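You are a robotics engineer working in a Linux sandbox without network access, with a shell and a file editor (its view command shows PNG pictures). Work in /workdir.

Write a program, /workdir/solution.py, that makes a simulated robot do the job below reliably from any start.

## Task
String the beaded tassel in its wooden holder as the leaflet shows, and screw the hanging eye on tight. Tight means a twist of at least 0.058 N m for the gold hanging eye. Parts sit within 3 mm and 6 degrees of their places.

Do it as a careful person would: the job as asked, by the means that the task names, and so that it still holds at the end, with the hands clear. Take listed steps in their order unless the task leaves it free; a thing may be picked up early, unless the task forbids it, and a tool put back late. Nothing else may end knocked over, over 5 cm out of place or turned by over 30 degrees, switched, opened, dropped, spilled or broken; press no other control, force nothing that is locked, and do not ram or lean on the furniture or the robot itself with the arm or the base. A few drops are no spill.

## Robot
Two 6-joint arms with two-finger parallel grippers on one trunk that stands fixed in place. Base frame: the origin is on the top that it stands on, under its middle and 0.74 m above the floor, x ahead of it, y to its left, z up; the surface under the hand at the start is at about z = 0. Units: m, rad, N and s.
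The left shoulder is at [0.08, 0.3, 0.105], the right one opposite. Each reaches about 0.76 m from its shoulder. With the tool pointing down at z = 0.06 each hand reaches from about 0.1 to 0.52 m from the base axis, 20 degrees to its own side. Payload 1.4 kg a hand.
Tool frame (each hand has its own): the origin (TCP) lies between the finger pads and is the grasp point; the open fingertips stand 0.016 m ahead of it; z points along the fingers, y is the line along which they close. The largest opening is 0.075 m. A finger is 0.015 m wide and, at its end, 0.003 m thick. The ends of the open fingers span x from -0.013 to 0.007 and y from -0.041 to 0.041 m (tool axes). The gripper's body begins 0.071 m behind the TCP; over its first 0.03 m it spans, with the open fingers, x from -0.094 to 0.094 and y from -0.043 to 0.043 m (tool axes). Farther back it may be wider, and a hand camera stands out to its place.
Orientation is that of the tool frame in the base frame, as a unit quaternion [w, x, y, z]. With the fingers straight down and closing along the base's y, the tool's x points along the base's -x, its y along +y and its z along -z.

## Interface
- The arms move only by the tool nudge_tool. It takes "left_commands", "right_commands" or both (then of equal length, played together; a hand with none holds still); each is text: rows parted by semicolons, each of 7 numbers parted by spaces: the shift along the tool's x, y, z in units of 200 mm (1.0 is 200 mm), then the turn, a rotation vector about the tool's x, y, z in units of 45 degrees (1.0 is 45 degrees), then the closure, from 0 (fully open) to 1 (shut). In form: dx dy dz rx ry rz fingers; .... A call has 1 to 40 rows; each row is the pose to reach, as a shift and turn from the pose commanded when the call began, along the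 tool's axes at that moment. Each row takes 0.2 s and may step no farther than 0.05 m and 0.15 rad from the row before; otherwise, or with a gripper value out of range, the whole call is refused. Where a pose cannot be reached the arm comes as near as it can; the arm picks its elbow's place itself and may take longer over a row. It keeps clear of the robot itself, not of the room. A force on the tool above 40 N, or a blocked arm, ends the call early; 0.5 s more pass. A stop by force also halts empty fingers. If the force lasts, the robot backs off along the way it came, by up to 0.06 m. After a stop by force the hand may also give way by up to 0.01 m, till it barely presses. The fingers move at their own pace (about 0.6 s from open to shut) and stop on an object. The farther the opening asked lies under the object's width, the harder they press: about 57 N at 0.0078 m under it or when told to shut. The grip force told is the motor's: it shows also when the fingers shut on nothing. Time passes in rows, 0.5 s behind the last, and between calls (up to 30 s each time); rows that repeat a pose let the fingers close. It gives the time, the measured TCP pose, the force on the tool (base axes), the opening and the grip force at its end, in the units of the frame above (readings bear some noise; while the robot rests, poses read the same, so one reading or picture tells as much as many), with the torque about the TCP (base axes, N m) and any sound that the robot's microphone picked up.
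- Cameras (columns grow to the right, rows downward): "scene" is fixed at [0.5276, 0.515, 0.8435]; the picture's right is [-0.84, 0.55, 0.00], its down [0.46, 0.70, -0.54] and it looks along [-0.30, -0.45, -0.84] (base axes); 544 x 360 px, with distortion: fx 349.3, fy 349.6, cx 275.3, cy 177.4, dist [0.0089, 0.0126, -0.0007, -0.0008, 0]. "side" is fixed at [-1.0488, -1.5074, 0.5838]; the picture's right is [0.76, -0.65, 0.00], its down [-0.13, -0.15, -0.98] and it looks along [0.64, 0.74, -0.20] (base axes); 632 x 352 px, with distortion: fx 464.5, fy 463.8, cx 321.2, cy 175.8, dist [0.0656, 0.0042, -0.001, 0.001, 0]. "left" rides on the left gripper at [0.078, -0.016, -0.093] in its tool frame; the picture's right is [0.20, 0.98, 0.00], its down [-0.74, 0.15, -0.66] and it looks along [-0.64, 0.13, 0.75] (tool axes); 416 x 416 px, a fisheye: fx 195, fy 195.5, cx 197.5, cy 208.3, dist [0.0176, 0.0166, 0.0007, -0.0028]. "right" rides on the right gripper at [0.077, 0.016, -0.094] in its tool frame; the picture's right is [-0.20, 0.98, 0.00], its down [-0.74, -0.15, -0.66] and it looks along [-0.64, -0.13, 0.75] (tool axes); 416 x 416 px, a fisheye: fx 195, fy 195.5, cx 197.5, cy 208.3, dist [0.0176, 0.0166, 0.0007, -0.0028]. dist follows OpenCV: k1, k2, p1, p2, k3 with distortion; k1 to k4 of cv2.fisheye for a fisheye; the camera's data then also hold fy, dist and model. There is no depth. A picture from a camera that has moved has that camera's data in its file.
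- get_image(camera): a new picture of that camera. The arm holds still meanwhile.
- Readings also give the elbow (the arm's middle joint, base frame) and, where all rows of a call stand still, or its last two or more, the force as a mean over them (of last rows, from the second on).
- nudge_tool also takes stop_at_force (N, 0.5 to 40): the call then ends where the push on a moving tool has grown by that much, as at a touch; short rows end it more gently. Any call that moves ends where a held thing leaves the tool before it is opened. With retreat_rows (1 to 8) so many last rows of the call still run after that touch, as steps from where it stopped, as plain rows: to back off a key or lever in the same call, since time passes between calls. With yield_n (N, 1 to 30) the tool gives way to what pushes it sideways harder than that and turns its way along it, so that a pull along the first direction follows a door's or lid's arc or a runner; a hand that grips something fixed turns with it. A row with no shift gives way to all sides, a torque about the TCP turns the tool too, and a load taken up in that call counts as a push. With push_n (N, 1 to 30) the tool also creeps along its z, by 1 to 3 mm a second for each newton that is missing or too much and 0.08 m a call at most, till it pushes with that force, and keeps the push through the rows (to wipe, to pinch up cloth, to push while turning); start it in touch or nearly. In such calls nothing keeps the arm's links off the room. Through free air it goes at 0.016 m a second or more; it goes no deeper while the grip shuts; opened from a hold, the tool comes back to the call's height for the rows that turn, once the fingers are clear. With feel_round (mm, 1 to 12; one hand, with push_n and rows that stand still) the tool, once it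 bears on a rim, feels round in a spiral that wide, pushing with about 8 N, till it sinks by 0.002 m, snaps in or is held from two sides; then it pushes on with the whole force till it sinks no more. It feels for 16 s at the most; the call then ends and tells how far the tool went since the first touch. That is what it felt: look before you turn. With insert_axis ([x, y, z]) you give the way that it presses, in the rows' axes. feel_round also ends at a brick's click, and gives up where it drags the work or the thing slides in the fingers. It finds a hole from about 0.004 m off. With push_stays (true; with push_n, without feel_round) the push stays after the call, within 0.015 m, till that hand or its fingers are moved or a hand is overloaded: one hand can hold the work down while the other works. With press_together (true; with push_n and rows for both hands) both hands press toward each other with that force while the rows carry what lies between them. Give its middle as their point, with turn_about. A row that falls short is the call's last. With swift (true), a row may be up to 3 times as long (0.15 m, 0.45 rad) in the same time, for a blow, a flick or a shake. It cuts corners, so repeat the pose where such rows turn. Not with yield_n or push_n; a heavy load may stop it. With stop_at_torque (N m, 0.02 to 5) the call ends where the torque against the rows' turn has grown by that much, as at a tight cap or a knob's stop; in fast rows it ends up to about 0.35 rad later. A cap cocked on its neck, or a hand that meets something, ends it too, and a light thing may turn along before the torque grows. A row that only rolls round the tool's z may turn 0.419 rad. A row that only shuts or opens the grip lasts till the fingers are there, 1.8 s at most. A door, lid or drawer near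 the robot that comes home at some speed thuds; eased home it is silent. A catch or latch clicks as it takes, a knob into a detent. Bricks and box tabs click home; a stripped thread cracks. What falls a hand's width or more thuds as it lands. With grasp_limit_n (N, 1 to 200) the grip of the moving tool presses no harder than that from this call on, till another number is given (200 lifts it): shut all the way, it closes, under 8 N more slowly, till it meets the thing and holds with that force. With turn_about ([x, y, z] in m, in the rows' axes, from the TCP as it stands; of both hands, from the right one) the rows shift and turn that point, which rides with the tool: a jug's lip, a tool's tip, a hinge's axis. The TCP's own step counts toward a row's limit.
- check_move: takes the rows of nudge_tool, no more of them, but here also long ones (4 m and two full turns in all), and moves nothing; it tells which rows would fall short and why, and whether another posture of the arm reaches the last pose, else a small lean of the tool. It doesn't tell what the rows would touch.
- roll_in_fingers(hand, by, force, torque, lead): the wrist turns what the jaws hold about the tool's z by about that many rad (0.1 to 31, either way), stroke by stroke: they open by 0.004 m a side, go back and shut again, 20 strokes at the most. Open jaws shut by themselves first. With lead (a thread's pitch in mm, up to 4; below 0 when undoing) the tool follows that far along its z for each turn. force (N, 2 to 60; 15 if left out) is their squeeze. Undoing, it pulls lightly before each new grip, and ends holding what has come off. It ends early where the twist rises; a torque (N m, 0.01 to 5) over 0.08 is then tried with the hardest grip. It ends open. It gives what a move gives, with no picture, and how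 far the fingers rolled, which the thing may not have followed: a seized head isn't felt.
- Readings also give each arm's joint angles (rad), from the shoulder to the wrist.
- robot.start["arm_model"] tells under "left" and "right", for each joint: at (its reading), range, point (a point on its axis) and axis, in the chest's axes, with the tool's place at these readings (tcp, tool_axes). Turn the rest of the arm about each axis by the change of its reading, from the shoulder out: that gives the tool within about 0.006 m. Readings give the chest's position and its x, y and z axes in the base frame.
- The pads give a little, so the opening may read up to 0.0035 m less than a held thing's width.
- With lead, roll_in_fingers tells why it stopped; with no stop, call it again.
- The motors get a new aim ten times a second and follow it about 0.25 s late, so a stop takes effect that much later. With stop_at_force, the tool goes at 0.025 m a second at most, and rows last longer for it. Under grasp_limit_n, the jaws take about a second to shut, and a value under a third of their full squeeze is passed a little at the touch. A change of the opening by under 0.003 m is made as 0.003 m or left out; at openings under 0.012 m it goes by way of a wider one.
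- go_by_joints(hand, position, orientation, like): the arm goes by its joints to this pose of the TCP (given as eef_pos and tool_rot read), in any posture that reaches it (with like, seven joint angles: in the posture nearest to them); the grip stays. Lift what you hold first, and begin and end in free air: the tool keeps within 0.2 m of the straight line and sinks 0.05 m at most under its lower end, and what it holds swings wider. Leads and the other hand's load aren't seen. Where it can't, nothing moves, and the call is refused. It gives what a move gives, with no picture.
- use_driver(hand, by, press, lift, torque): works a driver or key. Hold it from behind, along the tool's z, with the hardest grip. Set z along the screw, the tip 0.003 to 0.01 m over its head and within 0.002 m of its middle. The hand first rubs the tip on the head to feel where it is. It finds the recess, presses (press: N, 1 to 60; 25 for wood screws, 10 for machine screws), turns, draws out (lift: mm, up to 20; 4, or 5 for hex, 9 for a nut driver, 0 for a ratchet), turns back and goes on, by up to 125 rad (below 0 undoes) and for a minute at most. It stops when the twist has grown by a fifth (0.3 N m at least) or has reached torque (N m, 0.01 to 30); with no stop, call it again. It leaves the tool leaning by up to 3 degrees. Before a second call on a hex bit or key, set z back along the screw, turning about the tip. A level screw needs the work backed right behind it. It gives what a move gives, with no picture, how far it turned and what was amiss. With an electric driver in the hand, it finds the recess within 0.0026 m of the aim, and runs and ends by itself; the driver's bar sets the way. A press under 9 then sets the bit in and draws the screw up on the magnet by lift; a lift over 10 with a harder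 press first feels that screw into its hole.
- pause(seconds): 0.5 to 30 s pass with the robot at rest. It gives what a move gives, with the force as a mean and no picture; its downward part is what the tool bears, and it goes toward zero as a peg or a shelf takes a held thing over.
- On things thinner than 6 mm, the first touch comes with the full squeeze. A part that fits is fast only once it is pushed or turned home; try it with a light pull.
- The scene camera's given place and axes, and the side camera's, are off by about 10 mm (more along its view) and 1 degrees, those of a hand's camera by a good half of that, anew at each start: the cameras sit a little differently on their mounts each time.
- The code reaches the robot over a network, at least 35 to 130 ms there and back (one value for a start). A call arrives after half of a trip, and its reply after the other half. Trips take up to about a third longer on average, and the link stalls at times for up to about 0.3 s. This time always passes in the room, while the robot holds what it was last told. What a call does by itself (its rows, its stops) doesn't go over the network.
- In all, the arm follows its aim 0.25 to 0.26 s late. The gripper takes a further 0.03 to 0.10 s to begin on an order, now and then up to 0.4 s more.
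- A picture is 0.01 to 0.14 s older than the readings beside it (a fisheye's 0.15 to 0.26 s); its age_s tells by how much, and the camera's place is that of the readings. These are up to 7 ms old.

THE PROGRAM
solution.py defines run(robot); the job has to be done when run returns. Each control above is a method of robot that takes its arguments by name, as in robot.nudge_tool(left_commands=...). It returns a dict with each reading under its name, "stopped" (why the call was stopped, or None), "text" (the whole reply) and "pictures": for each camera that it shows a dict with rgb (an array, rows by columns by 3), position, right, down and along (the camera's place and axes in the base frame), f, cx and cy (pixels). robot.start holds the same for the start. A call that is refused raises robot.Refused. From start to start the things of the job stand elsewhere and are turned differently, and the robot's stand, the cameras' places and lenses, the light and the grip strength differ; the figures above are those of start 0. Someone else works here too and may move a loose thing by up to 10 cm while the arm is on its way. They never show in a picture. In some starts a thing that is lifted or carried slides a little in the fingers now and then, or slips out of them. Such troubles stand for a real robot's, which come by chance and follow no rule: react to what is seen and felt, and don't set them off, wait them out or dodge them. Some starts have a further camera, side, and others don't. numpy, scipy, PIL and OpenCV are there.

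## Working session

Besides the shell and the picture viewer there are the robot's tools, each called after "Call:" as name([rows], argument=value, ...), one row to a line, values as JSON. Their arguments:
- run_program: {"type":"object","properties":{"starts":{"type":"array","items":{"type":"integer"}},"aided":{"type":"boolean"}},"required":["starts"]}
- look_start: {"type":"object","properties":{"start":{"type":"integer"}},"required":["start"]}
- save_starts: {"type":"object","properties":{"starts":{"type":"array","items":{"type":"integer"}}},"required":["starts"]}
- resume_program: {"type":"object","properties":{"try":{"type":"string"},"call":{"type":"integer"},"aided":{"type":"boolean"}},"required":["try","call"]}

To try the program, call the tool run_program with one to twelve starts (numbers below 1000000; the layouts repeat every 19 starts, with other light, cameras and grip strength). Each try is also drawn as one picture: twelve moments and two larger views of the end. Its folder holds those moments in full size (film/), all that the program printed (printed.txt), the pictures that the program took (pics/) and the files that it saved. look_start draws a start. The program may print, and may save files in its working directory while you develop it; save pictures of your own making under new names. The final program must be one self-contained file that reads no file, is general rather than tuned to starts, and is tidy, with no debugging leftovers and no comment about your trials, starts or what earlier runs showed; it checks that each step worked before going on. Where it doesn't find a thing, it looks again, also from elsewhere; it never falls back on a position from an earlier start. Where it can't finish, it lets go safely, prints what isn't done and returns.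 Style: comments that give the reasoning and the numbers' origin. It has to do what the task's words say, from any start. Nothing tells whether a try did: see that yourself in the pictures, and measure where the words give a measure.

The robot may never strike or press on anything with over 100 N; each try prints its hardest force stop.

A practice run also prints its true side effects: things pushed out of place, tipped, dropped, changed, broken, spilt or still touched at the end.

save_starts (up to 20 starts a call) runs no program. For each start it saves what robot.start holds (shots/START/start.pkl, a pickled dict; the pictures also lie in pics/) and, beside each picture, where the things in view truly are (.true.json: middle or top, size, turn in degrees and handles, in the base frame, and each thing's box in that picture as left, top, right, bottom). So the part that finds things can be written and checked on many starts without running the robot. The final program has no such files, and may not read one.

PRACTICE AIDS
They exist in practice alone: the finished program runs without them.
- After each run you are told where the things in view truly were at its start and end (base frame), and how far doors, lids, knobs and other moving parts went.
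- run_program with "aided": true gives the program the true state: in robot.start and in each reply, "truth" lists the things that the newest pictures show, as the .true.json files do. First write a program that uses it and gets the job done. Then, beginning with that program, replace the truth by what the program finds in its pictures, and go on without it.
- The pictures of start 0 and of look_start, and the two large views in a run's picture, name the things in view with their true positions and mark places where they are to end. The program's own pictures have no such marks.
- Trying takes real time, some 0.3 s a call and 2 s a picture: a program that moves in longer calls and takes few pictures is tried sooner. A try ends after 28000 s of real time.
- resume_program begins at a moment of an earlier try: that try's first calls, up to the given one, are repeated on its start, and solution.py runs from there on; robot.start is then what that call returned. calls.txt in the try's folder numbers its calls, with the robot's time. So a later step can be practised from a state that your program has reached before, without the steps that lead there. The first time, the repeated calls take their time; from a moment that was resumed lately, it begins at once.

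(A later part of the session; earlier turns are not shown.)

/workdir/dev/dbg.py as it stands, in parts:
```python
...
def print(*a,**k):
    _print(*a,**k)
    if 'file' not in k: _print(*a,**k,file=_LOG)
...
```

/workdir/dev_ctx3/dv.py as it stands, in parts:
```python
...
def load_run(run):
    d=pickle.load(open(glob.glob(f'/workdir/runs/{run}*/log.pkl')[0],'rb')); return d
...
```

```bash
            hand.drive([hand.solve(Pose(start.at + rise * UP, about(-Y, 4 * (rise - 0.02)) @ start.axes))
                        for rise in np.arange(1, 8) * 0.02])
            hand.sweep([PARK])
        for hand in self.hands:
            for posture in SURVEY:
                hand.sweep([posture])
                view = hand.look()
                self.scene.find_fingertips(view)
                self.scene.note(view, 40 * MM)
            hand.sweep([PARK])
        for gate in (25, 12):
            self.scene.calibrate(4)
            self.scene.regroup(gate * MM)
        self.scene.calibrate()
        self.scene.find_leaflet()
        self.holder = self.find(HOLDER)

    def watch(self, hand, expected=None):
        """Take a picture and learn from it. Returns the things that it shows."""
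        things = self.scene.note(hand.look(), expected=expected)
        self.scene.calibrate()
        return things

    def make_way(self, hand):
        if length(hand.links - PARK) > 0.2:
            self.planner.travel(hand, [PARK])

    def find(self, kind):
        """A part of this kind. If the map has none, both cameras go over the table again, then lower and closer."""
        x, y = grid([0.2, 0.32, 0.44], np.arange(-0.4, 0.55, 0.15))
        lookouts = [(hand, [posture]) for hand in self.hands for posture in SURVEY]
        for spot in np.column_stack([x, y, np.full(len(x), 0.1)]):
            hand = self.hands[int(spot[1] < 0)]
            axes = tool_axes(bearing(spot - hand.arm.base) + np.array([0, -40, 40]) * DEG, 25 * DEG)
            lookouts.append((hand, hand.solve(Pose(spot, axes))))
        for hand, postures in lookouts:
            if self.scene.standing(kind):
                return self.scene.standing(kind)[0]
            self.make_way(hand.other)
            hand.grip(OPEN)
            room = self.planner.clearance(hand, np.array(postures), OPEN, other=hand.other.links)
            if self.planner.travel(hand, postures, np.where(room > ROOM, -room, np.inf)) is not None:
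                self.watch(hand)
        raise Setback(f"the {kind.name} is nowhere to be seen")

    @property
    def top(self):
        """The top of the last part on the rod, above the skirt's origin."""
        return SKIRT_TOP + sum(2 * kind.height for kind in self.strung)

    def goal(self, kind):
        """Where a part's origin is when it is about to go in or on, and where it is let go."""
        if kind is SKIRT:
            seated = np.array([*self.holder.pose.at[:2], SEAT + SKIRT.height])
            return seated + 47 * MM * UP, seated
        tip = self.skirt([0, 0, ROD_TIP])
        if kind is EYE:
            return tip + 19 * MM * UP, tip
        return tip + (kind.height + 13 * MM) * UP, tip - min(30 * MM, ROD_TIP - self.top - kind.height) * UP

    def deliveries(self, hand, kind, load, gap):
        """The cost of each way to turn about the tassel's axis when bringing a load there, and the postures."""
        above, below = (hand.solve(tool_poses(load, at, about(UP, HEADINGS))) for at in self.goal(kind))
        room = np.minimum(*(self.planner.clearance(hand, links, gap, (self.planner, self.holder), floor=False)
                            for links in (above, below)))
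        cost = abs(above[:, 4] - math.pi / 2) + 0.5 * abs(above[:, 5]) + 4 * np.maximum(0.15 - hand.slack(above), 0)
        if kind is EYE:  # it has to be turned clockwise from there, the farther the better
            steps = np.minimum(run_ahead(room > 10 * MM), 10)
            return np.where(steps > 5, cost / 10 + (10 - steps) / 4, np.inf), above
        return np.where(room > 10 * MM, cost, np.inf), above

    def reach(self, hand, poses, gap, without=()):
        """The cost of going straight down to each of these poses at the table."""
        low, high = hand.solve(poses), hand.solve(poses.shifted(HOVER * UP))
        room = np.minimum(*(self.planner.clearance(hand, links, gap, without, floor=False) for links in (low, high)))
        cost = (0.5 * abs(low[:, 4] - math.pi / 2) + 0.3 * abs(low[:, 5]) + 100 * np.maximum(15 * MM - room, 0)
                + 3 * np.maximum(0.2 - hand.slack(low), 0))
        return np.where(room > 4 * MM, cost, np.inf)

    def onward(self, hand, kind, at, lean, lying):
        """The cost of delivering a part that was taken with this lean; 10 if that cannot be done."""
        load = grasp_pose(kind, at, 0.0, lean).inverse() @ Pose(at, table_axes(0.0, lying))
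        return min(self.deliveries(hand, kind, load, opening(kind))[0].min(), 10)

    def grasps(self, thing):
        """Ways to take a part, the best first: (cost, hand, heading, lean). From 10 on, it cannot be delivered so."""
        found, kind, at = [], thing.kind, thing.pose.at
        headings = bearing(thing.pose.axes[:, 2]) + np.array([0, math.pi]) if thing.lying else HEADINGS
        for hand, lean in itertools.product(self.hands, np.arange(-25, 46, 5) * DEG):
            cost = self.reach(hand, grasp_pose(kind, at, headings, lean), opening(kind), [thing])
            if np.isfinite(cost).any():
                onward = np.full(len(cost), self.onward(hand, kind, at, lean, thing.lying))
                if kind is EYE:
                    onward[1:] = 10  # its ring has to point away from the camera
                cost += onward + abs(lean - best_lean(thing.lying))
                found += [(cost[k], hand, headings[k], lean) for k in np.flatnonzero(np.isfinite(cost))]
        return sorted(found, key=lambda grasp: grasp[0])

    def hover(self, thing):
        """Bring the best hand above a part. Returns the hand with its heading and lean."""
        grasps = self.grasps(thing)
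        for _ in range(8):
            if not grasps:
                break
            cost, hand, heading, lean = grasps[0]
            say(thing.kind.name, hand.name, 'cost %.2f heading %.0f lean %.0f' % (cost, heading / DEG, lean / DEG))  #D
            self.make_way(hand.other)
            hand.grip(opening(thing.kind))
            above = grasp_pose(thing.kind, thing.pose.at, heading, lean).shifted(HOVER * UP)
            if self.planner.travel(hand, [hand.solve(above)]) is not None:
                return hand, heading, lean
            grasps = [grasp for grasp in grasps if grasp[1] is not hand
                      or abs(wrap(grasp[2] - heading)) + abs(grasp[3] - lean) > 12 * DEG]
        thing.gone = thing.worth < 1  # a doubtful sighting in an awkward place is likely to be something else
        raise Setback(f"there is no way to the {thing.kind.name}")

    def pick(self, kind):
        """Take a part from the table, and return the hand that has it."""
        for _ in range(6):
            thing = self.find(kind)
            hand, heading, lean = self.hover(thing)
            if thing not in self.watch(hand, thing):
                say('  not seen', thing.worth)  #D
                thing.gone = True
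                continue
            seen = thing.sightings[-1].on_table()
            if thing.lying:
                heading += wrap(2 * (bearing(seen.axes[:, 2]) - heading)) / 2
            if kind is not EYE:
                seen.axes = table_axes(heading, thing.lying)
            goal = grasp_pose(kind, seen.at, heading, lean)
            if self.planner.clearance(hand, hand.solve(goal)[None], hand.gap, [thing], floor=False)[0] < 0:
                say('  crowded')  #D
                continue  # the picture has shown something new beside it
            hand.move(goal.shifted(7 * MM * UP))
            hand.home_in(0 * UP, goal.at, 1 * MM)  # on the table the fingertips would stick
            miss = hand.move(goal, 0.003, free=False)
            hand.grip(0, GRIP)
            thing.gone = True
            width = 3 * MM if kind is SKIRT else 2 * kind.radius
            say('  seen-map', (seen.at - thing.pose.at) / MM, 'miss', miss / MM, hand.force, 'gap', hand.gap / MM)  #D
            if abs(hand.gap - width) > min(0.5 * width, 3.5 * MM):
                hand.grip(opening(kind))
                hand.shift(HOVER * UP)
                self.watch(hand)
                continue
            hand.load = Load(kind, hand.tool.inverse() @ seen, thing.lying, hand.gap)
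            hand.shift((60 * MM if kind is SKIRT else HOVER) * UP)
            return hand
        raise Setback(f"the {kind.name} could not be taken")

    def put_down(self, hand):
        """Put the load down where, and turned so that, a hand can take it anew and deliver it."""
        kind, lying, gap = hand.load.kind, hand.load.lying, opening(hand.load.kind)
        x, y, heading = grid(np.arange(0.2, 0.41, 0.04), np.arange(-0.3, 0.35, 0.04), HEADINGS[::2])
        at = np.column_stack([x, y, np.full(len(x), kind.radius if lying else kind.height)])
        puts = tool_poses(hand.load.pose, at, table_axes(heading, lying))
        cost = self.reach(hand, puts, gap) + length(at - hand.tool.at)
        fine = np.isfinite(cost)
        cost[fine] += np.min([self.reach(taker, grasp_pose(kind, at[fine], heading[fine], lean), gap)
                              + self.onward(taker, kind, at[0], lean, lying)
                              for taker in self.hands for lean in best_lean(lying) + np.array([0, 10]) * DEG], axis=0)
        self.make_way(hand.other)
        k = self.planner.travel(hand, hand.solve(puts.shifted(HOVER * UP)), cost)
        if k is None:
            raise Setback(f"there is no place to put the {kind.name} down")
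        say('  relay', at[k], heading[k] / DEG, cost[k])  #D
        put = Pose(puts.at[k], puts.axes[k])
        hand.move(put.shifted(8 * MM * UP))
        hand.move(put.shifted(-1 * MM * UP), 0.003, free=False)
        hand.grip(gap)
        self.scene.things.append(Thing(kind, Pose(at[k], table_axes(heading[k], lying))))
        hand.move(put.shifted(HOVER * UP))
        self.watch(hand, self.scene.things[-1])

    def fetch(self, kind):
        """Bring a part above its place, by way of the table if it needs another hand or grip. Returns the hand."""
        for _ in range(4):
            hand = next((hand for hand in self.hands if hand.load), None) or self.pick(kind)
            cost, above = self.deliveries(hand, kind, hand.load.pose, hand.gap)
            self.make_way(hand.other)
            if self.planner.travel(hand, above, cost) is not None:
                return hand
            self.put_down(hand)
        raise Setback(f"no hand can bring the {kind.name} to the holder")

    # ------------------------------------------------------------ stringing

    def stack(self):
        """The strung parts and the rod above them, with the origin at the rod's tip."""
        pieces, height = [], SKIRT_TOP - ROD_TIP
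        for kind in self.strung:
            pieces += [piece.raised(height + kind.height) for piece in kind.shape]
            height += 2 * kind.height
        return pieces + [rod(self.top).raised(-ROD_TIP)]

    @property
    def tip(self):
        return self.skirt.shifted(ROD_TIP * UP)

    def observe(self, watcher, target):
        """Post a hand where its camera sees the target at right angles to the other's."""
        heading, lean, back = grid(HEADINGS, np.array([35, 45, 55]) * DEG, [0.09, 0.11, 0.14, 0.18])
        axes = tool_axes(heading, lean)
        links = watcher.solve(Pose(target + back[:, None] * unit(axes @ watcher.mount.at) + 0.015 * UP, axes))
        room = self.planner.clearance(watcher, links, OPEN, other=watcher.other.links)
        across = abs(np.sin(heading - bearing(target - watcher.other.tool(watcher.other.mount.at))))
        cost = 10 * back - 2 * across + 0.3 * abs(links[:, 4] - math.pi / 2) + abs(lean - 45 * DEG)
        watcher.grip(OPEN)
        k = self.planner.travel(watcher, links, np.where(room > 25 * MM, cost, np.inf), tries=8)
        say('  watcher', k is not None and '%.0f %.0f %.2f across %.2f' % (heading[k] / DEG, lean[k] / DEG, back[k], across[k]))  #D

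    def compare(self, hand, point, shape, guess, spot):
        """From both cameras: where a spot on something lies, as the hand has it. Also corrects the load's place.

        The unknowns are a point of the load, the spot, and the offset between the two arms' calibrations.
        """
        knowledge = np.diag(np.repeat([3 * MM, 20 * MM, 6 * MM], 3) ** -2.0)
        pull = knowledge @ np.concatenate([(hand.tool @ hand.load.pose)(point), guess(spot), np.zeros(3)])
        found = False

        def learn(unknowns, fit, part, origin=0):
            if fit.support > 0.45:
                rates, sight = np.kron(unknowns, np.eye(3)), unit(fit.pose(part) - view.camera.at)
                # Along the line of sight only the apparent size tells, which blur and shade falsify by some per cent.
                weight = np.linalg.inv(fit.spread_at(part) + np.outer(sight, sight) * (3 * MM) ** 2
                                       + np.eye(3) * (0.2 * MM) ** 2)
                knowledge[:] += rates.T @ weight @ rates
                pull[:] += rates.T @ weight @ (fit.pose(part) - origin)
            return fit.support > 0.45

        for looker in (hand, hand.other):
            view, tool, foreign = looker.look(), hand.tool, int(looker is not hand)
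            if foreign:
                own, (_, pieces) = view.blockers
                view.blockers = [own]
                fingers = view.fit(fingertips(hand.gap), tool, 5 * MM, 1 * DEG)
                if learn([0, 0, 1], fingers, 10 * MM * UP, tool(10 * MM * UP)):
                    guess, tool = guess.shifted(fingers.pose.at - tool.at), fingers.pose
                view.blockers.append((tool, pieces))
                say('    fingers %.2f/%.2f' % (fingers.support, fingers.seen), (tool.at - hand.tool.at) / MM, end='')  #D
            load = view.fit(hand.load.kind.shape, tool @ hand.load.pose, 3 * MM, 2 * DEG)
            view.blockers.append((load.pose, hand.load.kind.shape))
            fixed = view.fit(shape, guess, 5 * MM, 1.5 * DEG)
            learn([1, 0, foreign], load, point)
            found |= learn([0, 1, foreign], fixed, spot)
            say('    [%d] %s load %.2f/%.2f' % (view.n, looker.name[0], load.support, load.seen), tool.local(load.pose.at) / MM, 'fixed %.2f/%.2f' % (fixed.support, fixed.seen), fixed.pose(spot) / MM, 'd', (fixed.pose(spot) - load.pose(point)) / MM)  #D
        if not found:
            raise Setback(f"neither camera sees where the {hand.load.kind.name} goes")
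        held, target, _ = np.linalg.solve(knowledge, pull).reshape(3, 3)
        hand.load.pose = hand.load.pose.shifted(hand.tool.local(held) - hand.load.pose(point))
        say('   way', (target - held) / MM, 'in hand', hand.load.pose.at / MM, tr(self.robot, hand.load.kind, hand.tool.at))  #D
        return target

    def insert(self, hand, foot, shape, guess, spot, depth):
        """Centre the load's foot over a spot and lower it that far past it. Returns whether it went."""
        height = None
        for attempt in range(6):
            target, held = self.compare(hand, foot, shape, guess, spot), hand.load.pose(foot)
            # Only the first pictures, from higher up, show the spot's height well.
            height = target[2] = target[2] if height is None else height
            way = target + 7 * MM * UP - hand.tool(held)
            if length(way[:2]) < 0.9 * MM and attempt:
                break
            if abs(way[2]) > 3 * MM or length(way[:2]) > 3 * MM:
                hand.shift(way, 0.004)
            hand.home_in(held, target + 7 * MM * UP)
        start = hand.tool
        short = hand.shift((height - depth - hand.tool(held)[2]) * UP, 0.002, free=False)
        way = self.compare(hand, foot, shape, guess, spot) - hand.tool(hand.load.pose(foot))
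        say('   inserted', short / MM, hand.force, way / MM)  #D
        return start, way

    def seat_skirt(self):
        hand = self.fetch(SKIRT)
        self.observe(hand.other, self.holder.pose.at + 0.04 * UP)
        start, way = self.insert(hand, -SKIRT.height * UP, HOLDER.shape, self.holder.pose, (RIM - HOLDER.height) * UP, 10 * MM)
        if way[2] < 5 * MM:
            hand.move(start.shifted(5 * MM * UP))
            raise Setback("the skirt caught on the holder's rim")
        hand.shift((way[2] - RIM + SEAT - 2 * MM) * UP, 0.004, free=False)
        hand.grip(opening(SKIRT))
        self.skirt = Pose(self.goal(SKIRT)[1])
        self.planner.built = placed(SKIRT.balls, self.skirt)
        self.scene.kinds.remove(SKIRT)
        hand.back_off(0.05, 0.02)
        self.inspect()

    def inspect(self):
        for hand in self.hands:
            view = hand.look()
            fit = view.fit(self.stack(), self.tip, 5 * MM, 1.5 * DEG)
            last = view.fit(self.stack()[-2:-1] if self.strung else self.stack(), fit.pose, 1.5 * MM, 0.5 * DEG, (3, 2))
            say('   inspect [%d] %s %.2f/%.2f last %.2f/%.2f' % (view.n, hand.name[0], fit.support, fit.seen, last.support, last.seen), (fit.pose.at - self.tip.at) / MM, fit.pose.axes[:2, 2] / DEG, tr(self.robot, (self.strung or [SKIRT])[-1], self.skirt.at))  #D

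    def string(self, kind):
        hand = self.fetch(kind)
        self.observe(hand.other, self.tip.at)
        start, way = self.insert(hand, -kind.height * UP, self.stack(), self.tip, 0 * UP, 11 * MM)
        if way[2] < 6 * MM or length(way[:2]) > 4 * MM:
            hand.move(start.shifted(5 * MM * UP))
            raise Setback(f"the {kind.name} missed the rod")
        # Down as far as the gripper clears the rod's tip; the bead slides the rest of the way.
        with contextlib.suppress(Setback):
            hand.shift((way[2] - min(60 * MM, ROD_TIP - self.top - 2 * MM)) * UP, 0.004, free=False)
        hand.grip(opening(kind))
        ball = (0, 0, (self.top + kind.height) / MM, kind.radius / MM)
        self.planner.built = np.vstack([self.planner.built, placed([ball], self.skirt)])
        self.strung.append(kind)
        if kind not in BEADS[len(self.strung):]:
            self.scene.kinds.remove(kind)
        hand.back_off(0.04, 0.03)
        self.inspect()

    # ------------------------------------------------------------ the hanging eye

    def start_eye(self):
        """Set the eye on the rod's end and give it the first part of a turn."""
        hand = self.fetch(EYE)
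        start = bearing((hand.tool @ hand.load.pose).axes[:, 0])
        yaws = start - np.arange(11) * 10 * DEG
        links = hand.solve(tool_poses(hand.load.pose, self.tip.at, about(UP, yaws)))
        room = self.planner.clearance(hand, links, hand.gap, (self.planner, self.holder), hand.other.links)
        steps = np.cumprod(room[1:] > 8 * MM).sum()
        stroke = Stroke(hand, hand.load.pose, start, yaws[max(steps, 2)], self.tip.at)
        stroke.rehearse(self.stack(), 19 * MM)
        self.observe(hand.other, self.tip.at)
        above, way = self.insert(hand, -EYE_BARREL * UP, self.stack(), self.tip, 0 * UP, 7 * MM)
        checkpoint(self)  #D
        if way[2] < 1.5 * MM or length(way[:2]) > 4 * MM:
            hand.move(above.shifted(5 * MM * UP))
            raise Setback("the eye missed the rod's end")
        self.make_way(hand.other)
        stroke.grip = hand.load.pose
        stroke.tops += hand.tool(stroke.grip.at) - stroke.tops[0]
        stroke.turn(stroke.start, stroke.end, -1.5 * MM, free=False)
        hand.grip(50 * MM)
        state(self.robot, hand, 'started')  #D
        self.planner.built = np.vstack([self.planner.built, placed(EYE.balls, self.tip.shifted(2 * MM * UP))])
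        hand.back_off(0.04, 0.02)

    def plan_screwing(self):
        """Who holds the skirt from which side, so that the other hand has the longest stroke; the best first."""
        plans, own = [], (self.planner, self.holder)
        for holder in self.hands:
            turner = holder.other
            holds = holder.solve(tool_poses(SKIRT_GRIP, self.skirt([0, 0, HOLD_HEIGHT]), about(UP, HEADINGS)))
            arc = turner.solve(tool_poses(EYE_GRIP, self.tip.at, about(UP, HEADINGS)))
            room = self.planner.clearance(holder, holds, 60 * MM, own)
            for k in np.flatnonzero((room > 0) & (holder.slack(holds) > 0.1)):
                clear = self.planner.clearance(turner, arc, 50 * MM, own, holds[k])
                steps = run_ahead((clear > 25 * MM) & (turner.slack(arc) > 0.08))
                cost = abs(holds[k, 4] - math.pi / 2) - steps.max() / 2
                start = HEADINGS[steps.argmax()]
                plans += [(cost, holder, HEADINGS[k], start, start - steps.max() * 10 * DEG)] * int(steps.max() > 3)
        return sorted(plans, key=lambda plan: plan[0])

    def hold_skirt(self, hand, heading):
        """Close a hand on the skirt just above the cup. Returns whether it got there."""
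        def grasp(holder):
            return tool_poses(SKIRT_GRIP, holder(0 * UP) + (self.skirt.at[2] + HOLD_HEIGHT - HOLDER.height) * UP, about(UP, heading))

        self.make_way(hand.other)
        hand.grip(60 * MM)
        holder = self.holder.pose
        if self.planner.travel(hand, [hand.solve(grasp(holder).shifted(0.02 * UP - 0.045 * level(heading)))]) is None:
            return False
        for attempt in range(5):
            fit = hand.look().fit(HOLDER.shape, holder, 4 * MM, 1.5 * DEG)
            if fit.support > 0.5:
                holder = Pose(fit.pose([0, 0, 0.04]) - 0.04 * UP, holder.axes)
            way = grasp(holder).at - hand.tool.at
            say('   hold %.2f/%.2f' % (fit.support, fit.seen), way / MM, hand.force)  #D
            if length(way) > 4 * MM:
                hand.move(grasp(holder), 0.006)
            elif length(way[:2]) > 1 * MM:
                hand.home_in(0 * UP, grasp(holder).at, 0.6 * MM, 0.5)
            else:
                break
        hand.grip(0, 30)
        say('   gap', hand.gap / MM)  #D
        if not 26 * MM < hand.gap < 37 * MM:
            hand.grip(60 * MM)
            hand.back_off(0.045, 0.02)
            return False
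        return True

    def twist(self):
        """The torque that the hands put on the tassel against each other, about its axis."""
        return [hand.torque[2] + np.cross(hand.tool.at - self.skirt.at, hand.force)[2] for hand in self.hands]

    def tighten_eye(self):
        for cost, holder, heading, start, end in self.plan_screwing()[:6]:
            say('  plan', holder.name, cost, heading / DEG, start / DEG, end / DEG)  #D
            if self.hold_skirt(holder, heading):
                break
        else:
            raise Setback("no hand can hold the skirt")
        hand = holder.other
        stroke = Stroke(hand, EYE_GRIP, start, end, self.tip.at)
        hand.grip(50 * MM)
        above = stroke.pose(start, EYE_RISE).shifted(0.02 * UP - 0.04 * level(start))
        if self.planner.travel(hand, [hand.solve(above)]) is None:
            raise Setback("there is no way to the eye")
        stroke.sight(0, self.stack())
        hand.move(stroke.pose(start, EYE_RISE))
        stroke.rehearse(self.stack(), EYE_RISE)
        checkpoint(self)  #D
        force, sign = 20, 1 if hand.name == "right" else -1
        for count in range(50):
            stroke.sight(0, self.stack())
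            hand.home_in(0 * UP, stroke.pose(start, EYE_RISE).at, 0.8 * MM, 0.7)
            hand.grip(0, force)
            if hand.gap < 12 * MM:
                raise Setback("the eye is not on the rod")
            twists = []
            marks = np.linspace(start, end, 2 if force == 20 else 7)
            for here, there in zip(marks, marks[1:]):
                stroke.turn(here, there, EYE_RISE - 1.5 * MM, free=False)
                twists.append(sign * np.diff(self.twist())[0] / 2)
                if twists[-1] > 0.24:
                    break
            gap = hand.gap
            hand.grip(36 * MM)
            state(self.robot, hand, 'stroke %d' % count, (np.round(twists, 2), 'open %.2f' % (sign * np.diff(self.twist())[0] / 2), gap, (stroke.tops[0] * 1e3).round(1)))  #D
            if twists[-1] > 0.24:
                break
            if twists[-1] > 0.07:
                force = 200
            stroke.turn(there, start, EYE_RISE)
        hand.grip(50 * MM)
        hand.back_off(0.04, 0.02)
        self.make_way(hand)
        holder.grip(60 * MM)
        holder.back_off(0.045, 0.02)
        self.make_way(holder)


EYE_BARREL = 6.2 * MM  # half its height
EYE_RISE = 1.5 * MM  # of the grip above the rod's tip: the pads have the eye's barrel, and clear the bead under it
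EYE_GRIP = Pose(np.array([0.5, 0, 11]) * MM, tool_axes(0.0, 65 * DEG).T)
HOLD_HEIGHT = 7 * MM
SKIRT_GRIP = Pose(np.array([0, 0, 13]) * MM, tool_axes(0.0, 66 * DEG).T)


class Stroke:
    """A hand's arc about the tassel's axis, clockwise from start to end. The arm's calibration changes by some mm
    along it, so the hand's own camera notes where the rod's tip seems to be at both ends and halfway."""

    def __init__(self, hand, grip, start, end, tip):
        self.hand, self.grip, self.start, self.end = hand, grip, start, end
        self.marks, self.tops = np.linspace(start, end, 3), np.tile(tip, (3, 1))

    def pose(self, yaw, rise):
        tip = np.power.outer(yaw, [2, 1, 0]) @ np.polyfit(self.marks, self.tops, 2)
        return tool_poses(self.grip, tip + rise * UP, about(UP, yaw))

    def turn(self, here, there, rise, free=True):
        yaws = np.linspace(here, there, int(abs(there - here) / (7 * DEG)) + 2)[1:]
        self.hand.drive(self.hand.solve(self.pose(yaws, rise)), free=free)

    def sight(self, mark, stack):
        fit = self.hand.look().fit(stack, Pose(self.tops[mark]), 5 * MM, 2 * DEG)
        say('   sight %d %.2f/%.2f' % (mark, fit.support, fit.seen), (fit.pose.at - self.tops[mark]) / MM, fit.pose.axes[:2, 2] / DEG) if fit.support < 0.7 or length(fit.pose.at - self.tops[mark]) > 2 * MM else 0  #D
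        if fit.support > 0.5:
            self.tops[mark] = fit.pose.at

    def rehearse(self, stack, rise):
        """Go along the arc and back without touching anything."""
        for mark, yaw in enumerate(self.marks):
            if mark:
                self.tops[mark:] = self.tops[mark - 1]
                self.turn(self.marks[mark - 1], yaw, rise)
            self.sight(mark, stack)
        self.turn(self.end, self.start, rise)


EOF
cat > e8.py <<'EOF'
def steps(job):
    return [job.seat_skirt]+[functools.partial(job.string,k) for k in BEADS]+[job.start_eye,job.tighten_eye]
def run(robot):
    robot=Rec(robot)
    if RESUME: job=restore(robot,'/workdir/runs/'+RESUME)
    else: job=Job(robot); job.survey(); job.done=0; report(robot,job.scene) if robot.truth else 0
    try:
        for step in steps(job)[job.done:]:
            checkpoint(job)
            for k in range(3):
                try: step(); break
                except Setback as e: print('SETBACK [%d]'%robot.n,e)
            else: print('GAVE UP'); return
            job.done+=1
        print('ALL DONE')
    finally: robot.save()
EOF
cat > ex.py <<'EOF'
def state(robot,hand,tag,extra=''):
    if not robot.truth: print(tag,extra); return
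    robot.get_image(camera='scene'); e,s=robot.true('eye'),robot.true('skirt')
    print(tag,'eye',e['centre'],e['tilt'],'sk',s['centre'][2],s['yaw'],'rel',round(wrap((e['yaw']-s['yaw'])*DEG)/DEG),extra)
EOF
python3 - <<'EOF'
s=open('/workdir/dev/p2_view.py').read()
s=s.replace('''    def distance(self, points):''','''    def raised(self, height):
        return Piece(self.points + height * UP, self.tint, self.cut)

    def distance(self, points):''',1); open('/workdir/dev/p2_view.py','w').write(s)
s=open('/workdir/dev/dbg.py').read()
s=s.replace("'Load','Stance'","'Load','Stroke'").replace("say=print\n","def say(*a,**k): print(*a,**k,file=_LOG); _LOG.flush()\n_LOG=open('log.txt','w')\n_print=print\ndef print(*a,**k):\n    _print(*a,**k)\n    if 'file' not in k: _print(*a,**k,file=_LOG)\n")
s=s.replace("    print('CHECKPOINT'","    say('CHECKPOINT'").replace("        print('  %-17s n=","        say('  %-17s n=")
open('/workdir/dev/dbg.py','w').write(s)
s=open('/workdir/dev/ex.py').read().replace('print(','say('); open('/workdir/dev/ex.py','w').write(s)
EOF
cat > dev.sh <<'EOF'
#!/bin/bash
# dev build; optional arg: state file (TRY/state_N.pkl)
cd /workdir/dev; echo "RESUME='$1'" > /tmp/res.py; ./mk.sh p[1-7]_*.py dbg.py ex.py /tmp/res.py ${2:-e8.py}
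EOF
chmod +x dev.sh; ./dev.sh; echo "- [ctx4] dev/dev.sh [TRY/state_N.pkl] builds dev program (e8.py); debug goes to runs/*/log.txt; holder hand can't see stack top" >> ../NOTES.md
```

```text
(no output)
```

Call:
run_program(starts=[0], aided=true)

```text
start 0: the program ran to its end; ended at 551 s after 390 calls; force stops 0; side effects: none; picture: runs/025_start0/film.png
truly, at the start (base frame, m): red tassel skirt middle [0.459, 0.392, 0.099], turned 91.0 degrees; gold bell cap middle [0.211, -0.203, 0.008], turned -31.0 degrees; red cord mould middle [0.362, -0.237, 0.012], turned 18.0 degrees; gold spacer ring middle [0.289, -0.17, 0.005], turned 154.0 degrees; green bead middle [0.315, -0.117, 0.011], turned 65.0 degrees; gold spacer ring middle [0.381, 0.145, 0.005], turned -40.0 degrees; white bead middle [0.269, 0.218, 0.009], turned -179.0 degrees; black bead middle [0.388, 0.2, 0.008], turned 169.0 degrees; gold hanging eye middle [0.21, 0.034, 0.009], turned 117.0 degrees; beaded tassel leaflet middle [0.624, 0.159, 0.133], turned -92.0 degrees
truly, at the end (base frame, m): red tassel skirt middle [0.316, 0.05, 0.107], turned 50.0 degrees; gold bell cap middle [0.317, 0.049, 0.094], turned 16.0 degrees; red cord mould middle [0.317, 0.05, 0.114], turned 80.0 degrees; gold spacer ring middle [0.317, 0.05, 0.13], turned -145.0 degrees; green bead middle [0.317, 0.05, 0.145], turned 104.0 degrees; gold spacer ring middle [0.317, 0.05, 0.16], turned -42.0 degrees; white bead middle [0.317, 0.05, 0.174], turned -178.0 degrees; black bead middle [0.317, 0.05, 0.19], turned 168.0 degrees; gold hanging eye middle [0.316, 0.05, 0.218], turned 68.0 degrees; beaded tassel leaflet middle [0.624, 0.159, 0.133], turned -92.0 degrees
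SETBACK [390] no hand can hold the skirt
SETBACK [390] no hand can hold the skirt
SETBACK [390] no hand can hold the skirt
GAVE UP
```

```bash
cd /workdir; grep -v "^    \[\|^    fingers\|^  [a-z].* n=" runs/025_start0/log.txt | cut -c1-190 | tail -95
```

```text
   way [  4.23  -0.77 -14.68] in hand [-1.77 -0.19 14.2 ] TRUE [0.314, 0.051, 0.227] tilt 1 yaw -2.0
   way [-0.04 -0.78 -3.46] in hand [-1.62 -0.19 13.96] TRUE [0.318, 0.05, 0.218] tilt 1 yaw -2.0
   way [ 0.17 -0.3  15.3 ] in hand [-1.82 -0.16 14.31] TRUE [0.318, 0.051, 0.2] tilt 1 yaw -2.0
   inserted [-0.41  0.01  0.74] [ 2.  -2.7  1.7] [ 0.17 -0.3  15.3 ]
   inspect [90] l 0.92/1.00 last 0.85/1.00 [1.99 1.5  0.54] [ 0.73 -0.2 ] TRUE [0.317, 0.05, 0.094] tilt 0 yaw -3.0
   inspect [91] r 0.91/1.00 last 0.72/1.00 [ 1.41 -0.29 -4.84] [-0.62 -0.78] TRUE [0.317, 0.05, 0.094] tilt 0 yaw -3.0
CHECKPOINT 91 t=167
red cord mould right cost 0.26 heading 10 lean 30
  seen-map [ 0.03 -0.09 -0.  ] miss [ 0.81 -1.34  1.09] [ 1.8 -0.5  0.1] gap 35.2
  watcher -40 45 0.14 across 0.99
   way [  5.08  -3.18 -17.29] in hand [-2.13  0.12 12.76] TRUE [0.314, 0.054, 0.233] tilt 0 yaw 59.0
   way [-0.33  0.12 -5.67] in hand [-0.79  0.45 11.27] TRUE [0.319, 0.051, 0.222] tilt 1 yaw 60.0
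   way [-0.2  -0.98 13.31] in hand [2.89 1.78 5.02] TRUE [0.32, 0.052, 0.203] tilt 1 yaw 60.0
   inserted [-1.   -0.79  0.6 ] [2.2 3.  2. ] [-0.2  -0.98 13.31]
   inspect [123] l 0.96/1.00 last 0.86/1.00 [ 1.78  1.12 -0.55] [0.23 0.53] TRUE [0.317, 0.05, 0.114] tilt 0 yaw 62.0
   inspect [124] r 0.87/1.00 last 0.91/1.00 [-0.95 -3.19  3.92] [1.38 1.19] TRUE [0.317, 0.05, 0.114] tilt 0 yaw 62.0
CHECKPOINT 124 t=211
gold spacer ring left cost 0.28 heading -80 lean 25
  seen-map [ 0.04 -0.07  0.  ] miss [ 0.21  0.07 -0.09] [ 2.  -2.6  0.5] gap 22.8
  watcher 60 45 0.14 across 1.00
   way [  4.67   1.07 -11.31] in hand [ 0.18 -0.02 14.3 ] TRUE [0.313, 0.048, 0.221] tilt 0 yaw -165.0
   way [-0.19 -0.29 -3.83] in hand [ 0.08  0.01 14.36] TRUE [0.318, 0.05, 0.215] tilt 1 yaw -166.0
   way [ 0.37 -0.28 13.89] in hand [ 0.16 -0.09 14.23] TRUE [0.319, 0.049, 0.198] tilt 1 yaw -166.0
   inserted [-1.06  0.53  0.31] [ 1.7 -2.3  2.1] [ 0.37 -0.28 13.89]
   inspect [152] l 0.91/1.00 last 0.53/1.00 [2.   0.62 2.66] [ 1.9  -0.88] TRUE [0.318, 0.05, 0.131] tilt 0 yaw -164.0
   inspect [153] r 0.84/1.00 last 0.62/1.00 [ 0.94 -0.74 -0.58] [ 0.32 -0.09] TRUE [0.318, 0.05, 0.131] tilt 0 yaw -164.0
CHECKPOINT 153 t=252
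green bead left cost 0.15 heading -60 lean 25
  seen-map [ 3.53  0.97 -0.  ] miss [0.62 0.06 2.74] [ 1.7 -1.3  0. ] gap 27.4
  watcher 60 45 0.14 across 1.00
   way [  5.04   0.04 -11.77] in hand [-2.44 -0.06  9.11] TRUE [0.313, 0.049, 0.228] tilt 1 yaw 84.0
   way [ 0.32 -0.57 -6.21] in hand [-1.98 -0.14  8.28] TRUE [0.318, 0.05, 0.223] tilt 1 yaw 86.0
   way [ 0.93 -0.42 15.1 ] in hand [-2.37 -0.37  9.05] TRUE [0.318, 0.05, 0.203] tilt 1 yaw 86.0
   inserted [ 0.5  -0.55  1.84] [ 2.3 -1.2  1.4] [ 0.93 -0.42 15.1 ]
   inspect [183] l 0.83/1.00 last 0.94/1.00 [ 3.15 -0.27 -0.47] [ 0.99 -0.07] TRUE [0.317, 0.05, 0.146] tilt 0 yaw 86.0
   inspect [184] r 0.85/1.00 last 0.94/1.00 [-0.16 -0.39 -0.6 ] [0.5  0.81] TRUE [0.317, 0.05, 0.146] tilt 0 yaw 86.0
CHECKPOINT 184 t=292
gold spacer ring left cost 0.17 heading -20 lean 25
  seen-map [0.14 0.07 0.  ] miss [-0.34  1.36  0.43] [ 3.2 -0.9 -0.3] gap 21.7
  watcher 60 45 0.14 across 1.00
   way [  2.72   2.02 -17.04] in hand [-0.15  0.11 14.87] TRUE [0.315, 0.048, 0.227] tilt 1 yaw -63.0
   way [-0.38  2.95 -8.18] in hand [-0.15  0.06 14.83] TRUE [0.318, 0.047, 0.218] tilt 1 yaw -63.0
   way [-1.43  1.7  -8.12] in hand [ 0.   -0.13 14.62] TRUE [0.319, 0.048, 0.218] tilt 1 yaw -60.0
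   way [ 1.51 -1.16 -6.31] in hand [-0.   -0.07 14.49] TRUE [0.316, 0.051, 0.217] tilt 1 yaw -60.0
   way [-1.37  0.28 -6.03] in hand [-0.09 -0.17 14.61] TRUE [0.319, 0.05, 0.217] tilt 1 yaw -57.0
   way [-1.01 -0.16 -7.  ] in hand [-0.2  -0.05 14.83] TRUE [0.319, 0.05, 0.218] tilt 1 yaw -57.0
   way [ 0.18  0.32 11.45] in hand [-0.13  0.   14.71] TRUE [0.318, 0.05, 0.199] tilt 1 yaw -59.0
   inserted [-0.32  0.29  0.4 ] [ 1.4 -2.3  1.7] [ 0.18  0.32 11.45]
   inspect [243] l 0.85/1.00 last 0.97/1.00 [ 2.88 -0.32 -1.02] [ 1.45 -0.09] TRUE [0.318, 0.05, 0.13] tilt 0 yaw -163.0
   inspect [244] r 0.86/1.00 last 1.00/1.00 [-0.01 -0.07 -1.06] [0.5  1.06] TRUE [0.318, 0.05, 0.13] tilt 0 yaw -163.0
CHECKPOINT 244 t=354
white bead left cost 0.13 heading -20 lean 25
  seen-map [-0.16 -0.27  0.  ] miss [-0.48  0.47  0.45] [ 1.  -1.2  0.5] gap 21.6
  watcher 60 45 0.14 across 1.00
   way [ -0.13   0.24 -12.66] in hand [-1.48 -0.1  12.65] TRUE [0.318, 0.05, 0.228] tilt 0 yaw 162.0
   way [ 1.1   0.8  -6.09] in hand [-1.48 -0.1  12.65] TRUE [0.317, 0.049, 0.222] tilt 1 yaw 163.0
   way [ 0.26  0.85 -7.49] in hand [-1.48 -0.1  12.65] TRUE [0.318, 0.049, 0.222] tilt 1 yaw 164.0
   way [-0.24  0.53  9.5 ] in hand [-1.84  0.12 13.59] TRUE [0.317, 0.05, 0.207] tilt 1 yaw 164.0
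   inserted [ 0.35 -0.85 -2.26] [ 2.2 -2.4  1.6] [-0.24  0.53  9.5 ]
   inspect [280] l 0.83/1.00 last 0.78/1.00 [ 1.39  0.31 -0.79] [0.43 0.39] TRUE [0.318, 0.05, 0.174] tilt 0 yaw 165.0
   inspect [281] r 0.84/1.00 last 0.74/1.00 [ 0.58 -0.54 -1.27] [0.4  1.06] TRUE [0.318, 0.05, 0.174] tilt 0 yaw 165.0
CHECKPOINT 281 t=399
black bead left cost 0.16 heading -20 lean 25
  seen-map [0.13 0.06 0.  ] miss [0.14 0.46 0.36] [ 1.  -0.5  0.6] gap 18.7
  watcher 60 45 0.14 across 1.00
   way [-0.38  2.35 -9.68] in hand [-2.01  0.03 13.19] TRUE [0.317, 0.048, 0.225] tilt 1 yaw 150.0
   way [-1.24  0.23 -5.23] in hand [-2.76  0.2  14.23] TRUE [0.316, 0.051, 0.221] tilt 1 yaw 151.0
   way [ 2.65 -0.74 -7.82] in hand [-1.55  0.01 12.23] TRUE [0.315, 0.051, 0.221] tilt 1 yaw 152.0
   way [ 1.52 -0.46 -7.23] in hand [ 0.23 -0.28  9.84] TRUE [0.316, 0.05, 0.221] tilt 1 yaw 153.0
   way [-0.37  0.13 -8.05] in hand [-1.21 -0.15 11.77] TRUE [0.318, 0.049, 0.221] tilt 1 yaw 151.0
   way [ 0.65 -0.67 10.65] in hand [-1.82  0.04 12.95] TRUE [0.317, 0.051, 0.202] tilt 1 yaw 151.0
   inserted [ 1.01 -1.21 -0.17] [ 2.  -1.8  1.9] [ 0.65 -0.67 10.65]
   inspect [330] l 0.89/1.00 last 0.94/1.00 [ 2.58 -0.3  -2.12] [0.58 0.28] TRUE [0.317, 0.05, 0.19] tilt 0 yaw 152.0
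   inspect [331] r 0.92/1.00 last 1.00/1.00 [ 0.52 -0.   -0.75] [0.48 1.28] TRUE [0.317, 0.05, 0.19] tilt 0 yaw 152.0
CHECKPOINT 331 t=451
gold hanging eye left cost 10.54 heading 209 lean -5
  seen-map [0.14 0.14 0.  ] miss [-0.32  1.05  1.14] [ 1.1 -2.2 -0.4] gap 18.4
  relay [0.2  0.02 0.01] 80.0 0.40629805633915383
gold hanging eye right cost 0.17 heading 80 lean -10
  seen-map [-0.56 -1.01  0.  ] miss [ 0.87 -0.89  0.3 ] [0.8 1.8 0.5] gap 18.2
   sight 0 0.90/0.74 [ 1.16  4.38 -1.28] [-0.13  2.56]
   sight 1 0.86/0.76 [ 3.57 -3.51 -0.06] [0.64 1.19]
   sight 2 0.83/0.75 [-1.32 -4.89  1.86] [0.16 0.55]
  watcher -20 45 0.09 across 0.98
   way [0.01 0.13 2.42] in hand [-1.38 -0.09  8.14] TRUE [0.319, 0.05, 0.226] tilt 1 yaw 167.0
   way [0.13 0.22 2.32] in hand [-1.44 -0.08  8.23] TRUE [0.32, 0.05, 0.235] tilt 1 yaw 167.0
   way [1.02 0.25 2.79] in hand [-1.17  0.71  8.54] TRUE [0.321, 0.05, 0.22] tilt 1 yaw 167.0
   inserted [-0.95 -0.16  1.8 ] [ 0.4  0.  -0.9] [1.02 0.25 2.79]
CHECKPOINT 384 t=538
started eye [0.316, 0.05, 0.218] 0 sk 0.107 50.0 rel 18 
CHECKPOINT 390 t=551
SETBACK [390] no hand can hold the skirt
SETBACK [390] no hand can hold the skirt
SETBACK [390] no hand can hold the skirt
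GAVE UP
```

```bash
cd /workdir; grep -A14 "sight 2" runs/025_start0/log.txt | cut -c1-230; grep -A22 "^white bead left" runs/025_start0/log.txt | grep "load" | cut -c1-230;  grep -A26 "^black bead left" runs/025_start0/log.txt | grep "load" | cut -c1-230; grep -A14 "^red cord mould right" runs/025_start0/log.txt | grep "load" | cut -c1-230
```

```text
   sight 2 0.83/0.75 [-1.32 -4.89  1.86] [0.16 0.55]
  watcher -20 45 0.09 across 0.98
    [373] r load 0.87/0.34 [-0.79  0.35  6.46] fixed 0.94/0.77 [321.49  58.28 213.97] d [1.07 4.98 3.89]
    fingers 0.64/1.00 [-0.18  0.34 -0.57]    [374] l load 0.89/0.43 [-0.28 -2.37  7.91] fixed 0.84/0.86 [321.51  55.26 212.43] d [-1.5   0.31  3.63]
   way [0.01 0.13 2.42] in hand [-1.38 -0.09  8.14] TRUE [0.319, 0.05, 0.226] tilt 1 yaw 167.0
    [380] r load 0.92/0.36 [-0.23  0.47  5.83] fixed 0.94/0.77 [321.26  58.25 222.67] d [1.36 5.92 4.18]
    fingers 0.80/1.00 [-0.62  0.75 -1.2 ]    [381] l load 0.89/0.41 [-0.8  -1.63  7.97] fixed 0.78/0.86 [321.95  55.32 220.38] d [ 0.49 -0.    2.99]
   way [0.13 0.22 2.32] in hand [-1.44 -0.08  8.23] TRUE [0.32, 0.05, 0.235] tilt 1 yaw 167.0
    [383] r load 0.89/0.42 [-0.28  0.97  6.28] fixed 0.94/0.78 [322.27  58.66 207.45] d [2.13 5.58 4.23]
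    fingers 0.64/1.00 [-0.52  0.43 -0.12]    [384] l load 0.88/0.40 [-0.07 -1.36  8.32] fixed 0.89/0.85 [321.16  55.79 206.91] d [-0.99  0.48  4.45]
   way [1.02 0.25 2.79] in hand [-1.17  0.71  8.54] TRUE [0.321, 0.05, 0.22] tilt 1 yaw 167.0
   inserted [-0.95 -0.16  1.8 ] [ 0.4  0.  -0.9] [1.02 0.25 2.79]
CHECKPOINT 384 t=538
started eye [0.316, 0.05, 0.218] 0 sk 0.107 50.0 rel 18 
CHECKPOINT 390 t=551
    [262] l load 0.52/0.59 [-3.41  0.16 15.05] fixed 0.81/1.00 [316.3   55.15 206.44] d [-3.84  2.63 -9.88]
    fingers 1.00/1.00 [-0.08 -0.09 -0.96]    [263] r load 0.00/0.00 [-0.63  0.27 10.7 ] fixed 0.86/1.00 [317.    52.31 204.81] d [ -0.18  -2.66 -13.34]
    [268] l load 0.43/0.61 [-1.29  0.24 13.12] fixed 0.81/0.96 [317.99  55.36 206.62] d [-0.05  1.05 -4.55]
    fingers 1.00/1.00 [-1.26 -0.68  0.53]    [269] r load 0.00/0.00 [-1.48 -0.1  12.65] fixed 0.89/1.00 [318.32  54.61 205.63] d [ 1.58  1.36 -6.52]
    [272] l load 0.44/0.62 [ 0.22 -1.04 11.9 ] fixed 0.79/0.97 [317.78  55.99 205.61] d [ 0.87  1.33 -6.29]
    fingers 1.00/1.00 [-0.86 -0.44 -0.39]    [273] r load 0.00/0.00 [-1.48 -0.1  12.65] fixed 0.90/1.00 [318.03  54.11 204.15] d [-0.1   0.21 -7.32]
    [275] l load 0.62/0.61 [-3.    0.27 14.86] fixed 0.78/0.83 [318.24  55.92 205.69] d [-2.21  1.66 10.75]
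    fingers 1.00/1.00 [-1.3  -1.21 -0.76]    [276] r load 0.00/0.00 [-1.48 -0.1  12.65] fixed 0.90/0.89 [317.18  53.14 204.73] d [-0.25 -0.81  9.22]
    [299] l load 1.00/0.57 [-3.74  0.31 15.36] fixed 0.75/1.00 [316.89  55.96 206.04] d [-3.04  4.02 -8.  ]
    [299] l load 1.00/0.57 [-3.74  0.31 15.36] fixed 0.75/1.00 [316.89  55.96 206.04] d [-3.04  4.02 -8.  ]
    fingers 0.55/1.00 [ 0.34 -0.87 -3.22]    [300] r load 0.00/0.00 [-1.16  0.52 11.47] fixed 0.83/1.00 [318.3   54.12 203.83] d [ 0.65  0.55 -9.44]
    [304] l load 1.00/0.59 [-4.08  0.4  15.81] fixed 0.74/1.00 [317.35  55.25 205.58] d [-2.68  1.1  -4.55]
    fingers 0.64/1.00 [ 0.33 -0.89 -3.15]    [305] r load 0.00/0.00 [-2.01  0.03 13.19] fixed 0.85/1.00 [318.05  53.73 204.48] d [-0.05 -0.9  -4.01]
    [310] l load 1.00/0.59 [-4.43  0.47 16.25] fixed 0.69/1.00 [318.7   55.3  205.58] d [-0.79  1.32 -5.48]
    fingers 0.61/1.00 [-0.22  0.54 -2.3 ]    [311] r load 1.00/0.29 [-2.79  0.84 10.29] fixed 0.90/1.00 [317.65  54.04 205.78] d [ 0.89 -2.88 -7.76]
    [316] l load 1.00/0.60 [-3.88  0.41 15.54] fixed 0.75/1.00 [318.44  56.04 206.86] d [-2.32  1.81 -4.24]
    fingers 0.54/1.00 [ 2.11 -1.67 -2.41]    [317] r load 0.83/0.25 [0.6  0.17 9.38] fixed 0.89/1.00 [318.72  55.03 204.26] d [ 0.88 -1.04 -8.26]
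    [322] l load 1.00/0.57 [-3.21  0.2  14.64] fixed 0.74/1.00 [317.47  56.06 206.18] d [-3.78  2.19 -5.3 ]
    fingers 0.56/1.00 [ 0.16  0.09 -2.87]    [323] r load 1.00/0.29 [-2.53 -0.27 10.21] fixed 0.84/1.00 [319.14  55.5  203.25] d [-0.41  0.68 -9.13]
    [325] l load 0.92/0.55 [-3.91  0.41 15.69] fixed 0.70/0.81 [318.93  55.69 205.07] d [-2.25  1.1  12.77]
    fingers 0.44/1.00 [0. 0. 0.]    [326] r load 1.00/0.46 [-1.52 -0.4  13.09] fixed 0.86/0.86 [317.56  53.26 204.48] d [-0.9  -2.49 10.8 ]
    [108] r load 0.82/0.73 [-1.85  0.17 12.36] fixed 0.86/1.00 [316.77  50.64 207.42] d [  2.03  -5.54 -12.94]
    fingers 0.38/1.00 [0. 0. 0.]    [109] l load 0.96/0.72 [-3.82 -2.55 12.35] fixed 0.96/1.00 [325.15  51.09 199.55] d [  6.65  -5.24 -21.79]
    [115] r load 0.84/0.74 [-1.72  0.27 12.16] fixed 0.87/0.94 [319.    52.42 208.51] d [-0.79 -0.35 -1.8 ]
    fingers 0.36/1.00 [0. 0. 0.]    [116] l load 0.96/0.72 [-3.91 -1.91 12.79] fixed 0.90/1.00 [323.19  53.9  201.08] d [-0.56  0.04 -9.76]
    [118] r load 0.81/0.75 [-1.4   0.38 11.67] fixed 0.85/0.80 [318.96  51.45 208.77] d [-1.1  -1.9  17.55]
    fingers 0.57/1.00 [ 4.75  9.3  -2.19]    [119] l load 0.81/0.41 [ 2.57 -0.28  4.6 ] fixed 0.97/0.90 [325.47  53.82 201.84] d [ 3.34 -3.34  8.68]
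```

```bash
cd /workdir/dev; cat > t_i.py <<'EOF'
from dv import *
d=load_run('025')
for m in d['moves']:
    if 360<=m['n']<=390: print(m['n'],m['name'],np.array(m['right_eef_pos'])*1e3,np.array(m['right_force']),m['right_finger_gap'],m['stopped'])
for e in d['log']:
    if 360<=e['n']<=390: print(e['n'],e['cam'],[(t['name'][-5:],t['centre']) for t in e['truth'] if 'eye' in t['name'] or 'skirt' in t['name']])
EOF
python3 t_i.py
```

```text
360 nudge_tool [198.7  23.9  22. ] [0.8 1.8 0.5] 0.0182 None
361 nudge_tool [201.   20.7  63.7] [-0.3  0.1 -1.3] 0.0182 None
363 nudge_tool [319.8  47.5 230.8] [2.5 1.4 0.8] 0.0182 None
365 nudge_tool [307.5  53.2 232.2] [-0.2 -1.8 -0.8] 0.0182 None
367 nudge_tool [310.   60.3 231.7] [ 1.6 -3.5 -1.8] 0.0182 None
369 nudge_tool [324.6  48.5 223.6] [-2.  -0.3 -2.3] 0.0184 None
370 nudge_tool [323.7  48.4 224.1] [-1.8 -1.7 -2.5] 0.0182 None
372 nudge_tool [323.8  48.6 224.7] [-1.6  0.1 -3.2] 0.0182 None
375 nudge_tool [323.8  48.2 228.5] [ 0.1  0.8 -3. ] 0.0182 None
376 nudge_tool [323.6  48.2 229.2] [ 1.4  0.6 -1.3] 0.0182 None
377 nudge_tool [323.5  48.7 233.8] [-1.7 -0.8 -3.4] 0.0182 None
378 nudge_tool [323.8  48.6 233.6] [-0.8  0.5 -1. ] 0.0182 None
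379 nudge_tool [324.   48.4 233.7] [ 0.2 -0.2 -1.2] 0.0182 None
382 nudge_tool [325.4  48.8 218. ] [ 0.4  0.  -0.9] 0.0182 None
386 nudge_tool [325.4  48.8 217. ] [ 0.1  0.  -0.4] 0.0182 None
387 nudge_tool [311.3  52.1 218.2] [ 1.3 -2.7 -1. ] 0.0182 None
388 nudge_tool [311.1  49.7 219.5] [ 0.8 -3.2 -1. ] 0.0503 None
390 nudge_tool [274.9  60.9 241.7] [ 1.8 -3.4 -1.3] 0.0503 None
364 right [('skirt', [0.317, 0.05, 0.107]), ('g eye', [0.315, 0.049, 0.232])]
366 right [('skirt', [0.317, 0.05, 0.107]), ('g eye', [0.313, 0.056, 0.232])]
368 right [('skirt', [0.317, 0.05, 0.107]), ('g eye', [0.321, 0.055, 0.232])]
373 right [('skirt', [0.318, 0.05, 0.115]), ('g eye', [0.319, 0.05, 0.226])]
374 left [('skirt', [0.318, 0.05, 0.115]), ('g eye', [0.319, 0.05, 0.226])]
380 right [('skirt', [0.318, 0.05, 0.124]), ('g eye', [0.32, 0.05, 0.235])]
381 left [('skirt', [0.318, 0.05, 0.124]), ('g eye', [0.32, 0.05, 0.235])]
383 right [('skirt', [0.318, 0.05, 0.109]), ('g eye', [0.321, 0.05, 0.22])]
384 left [('skirt', [0.318, 0.05, 0.109]), ('g eye', [0.321, 0.05, 0.22])]
```

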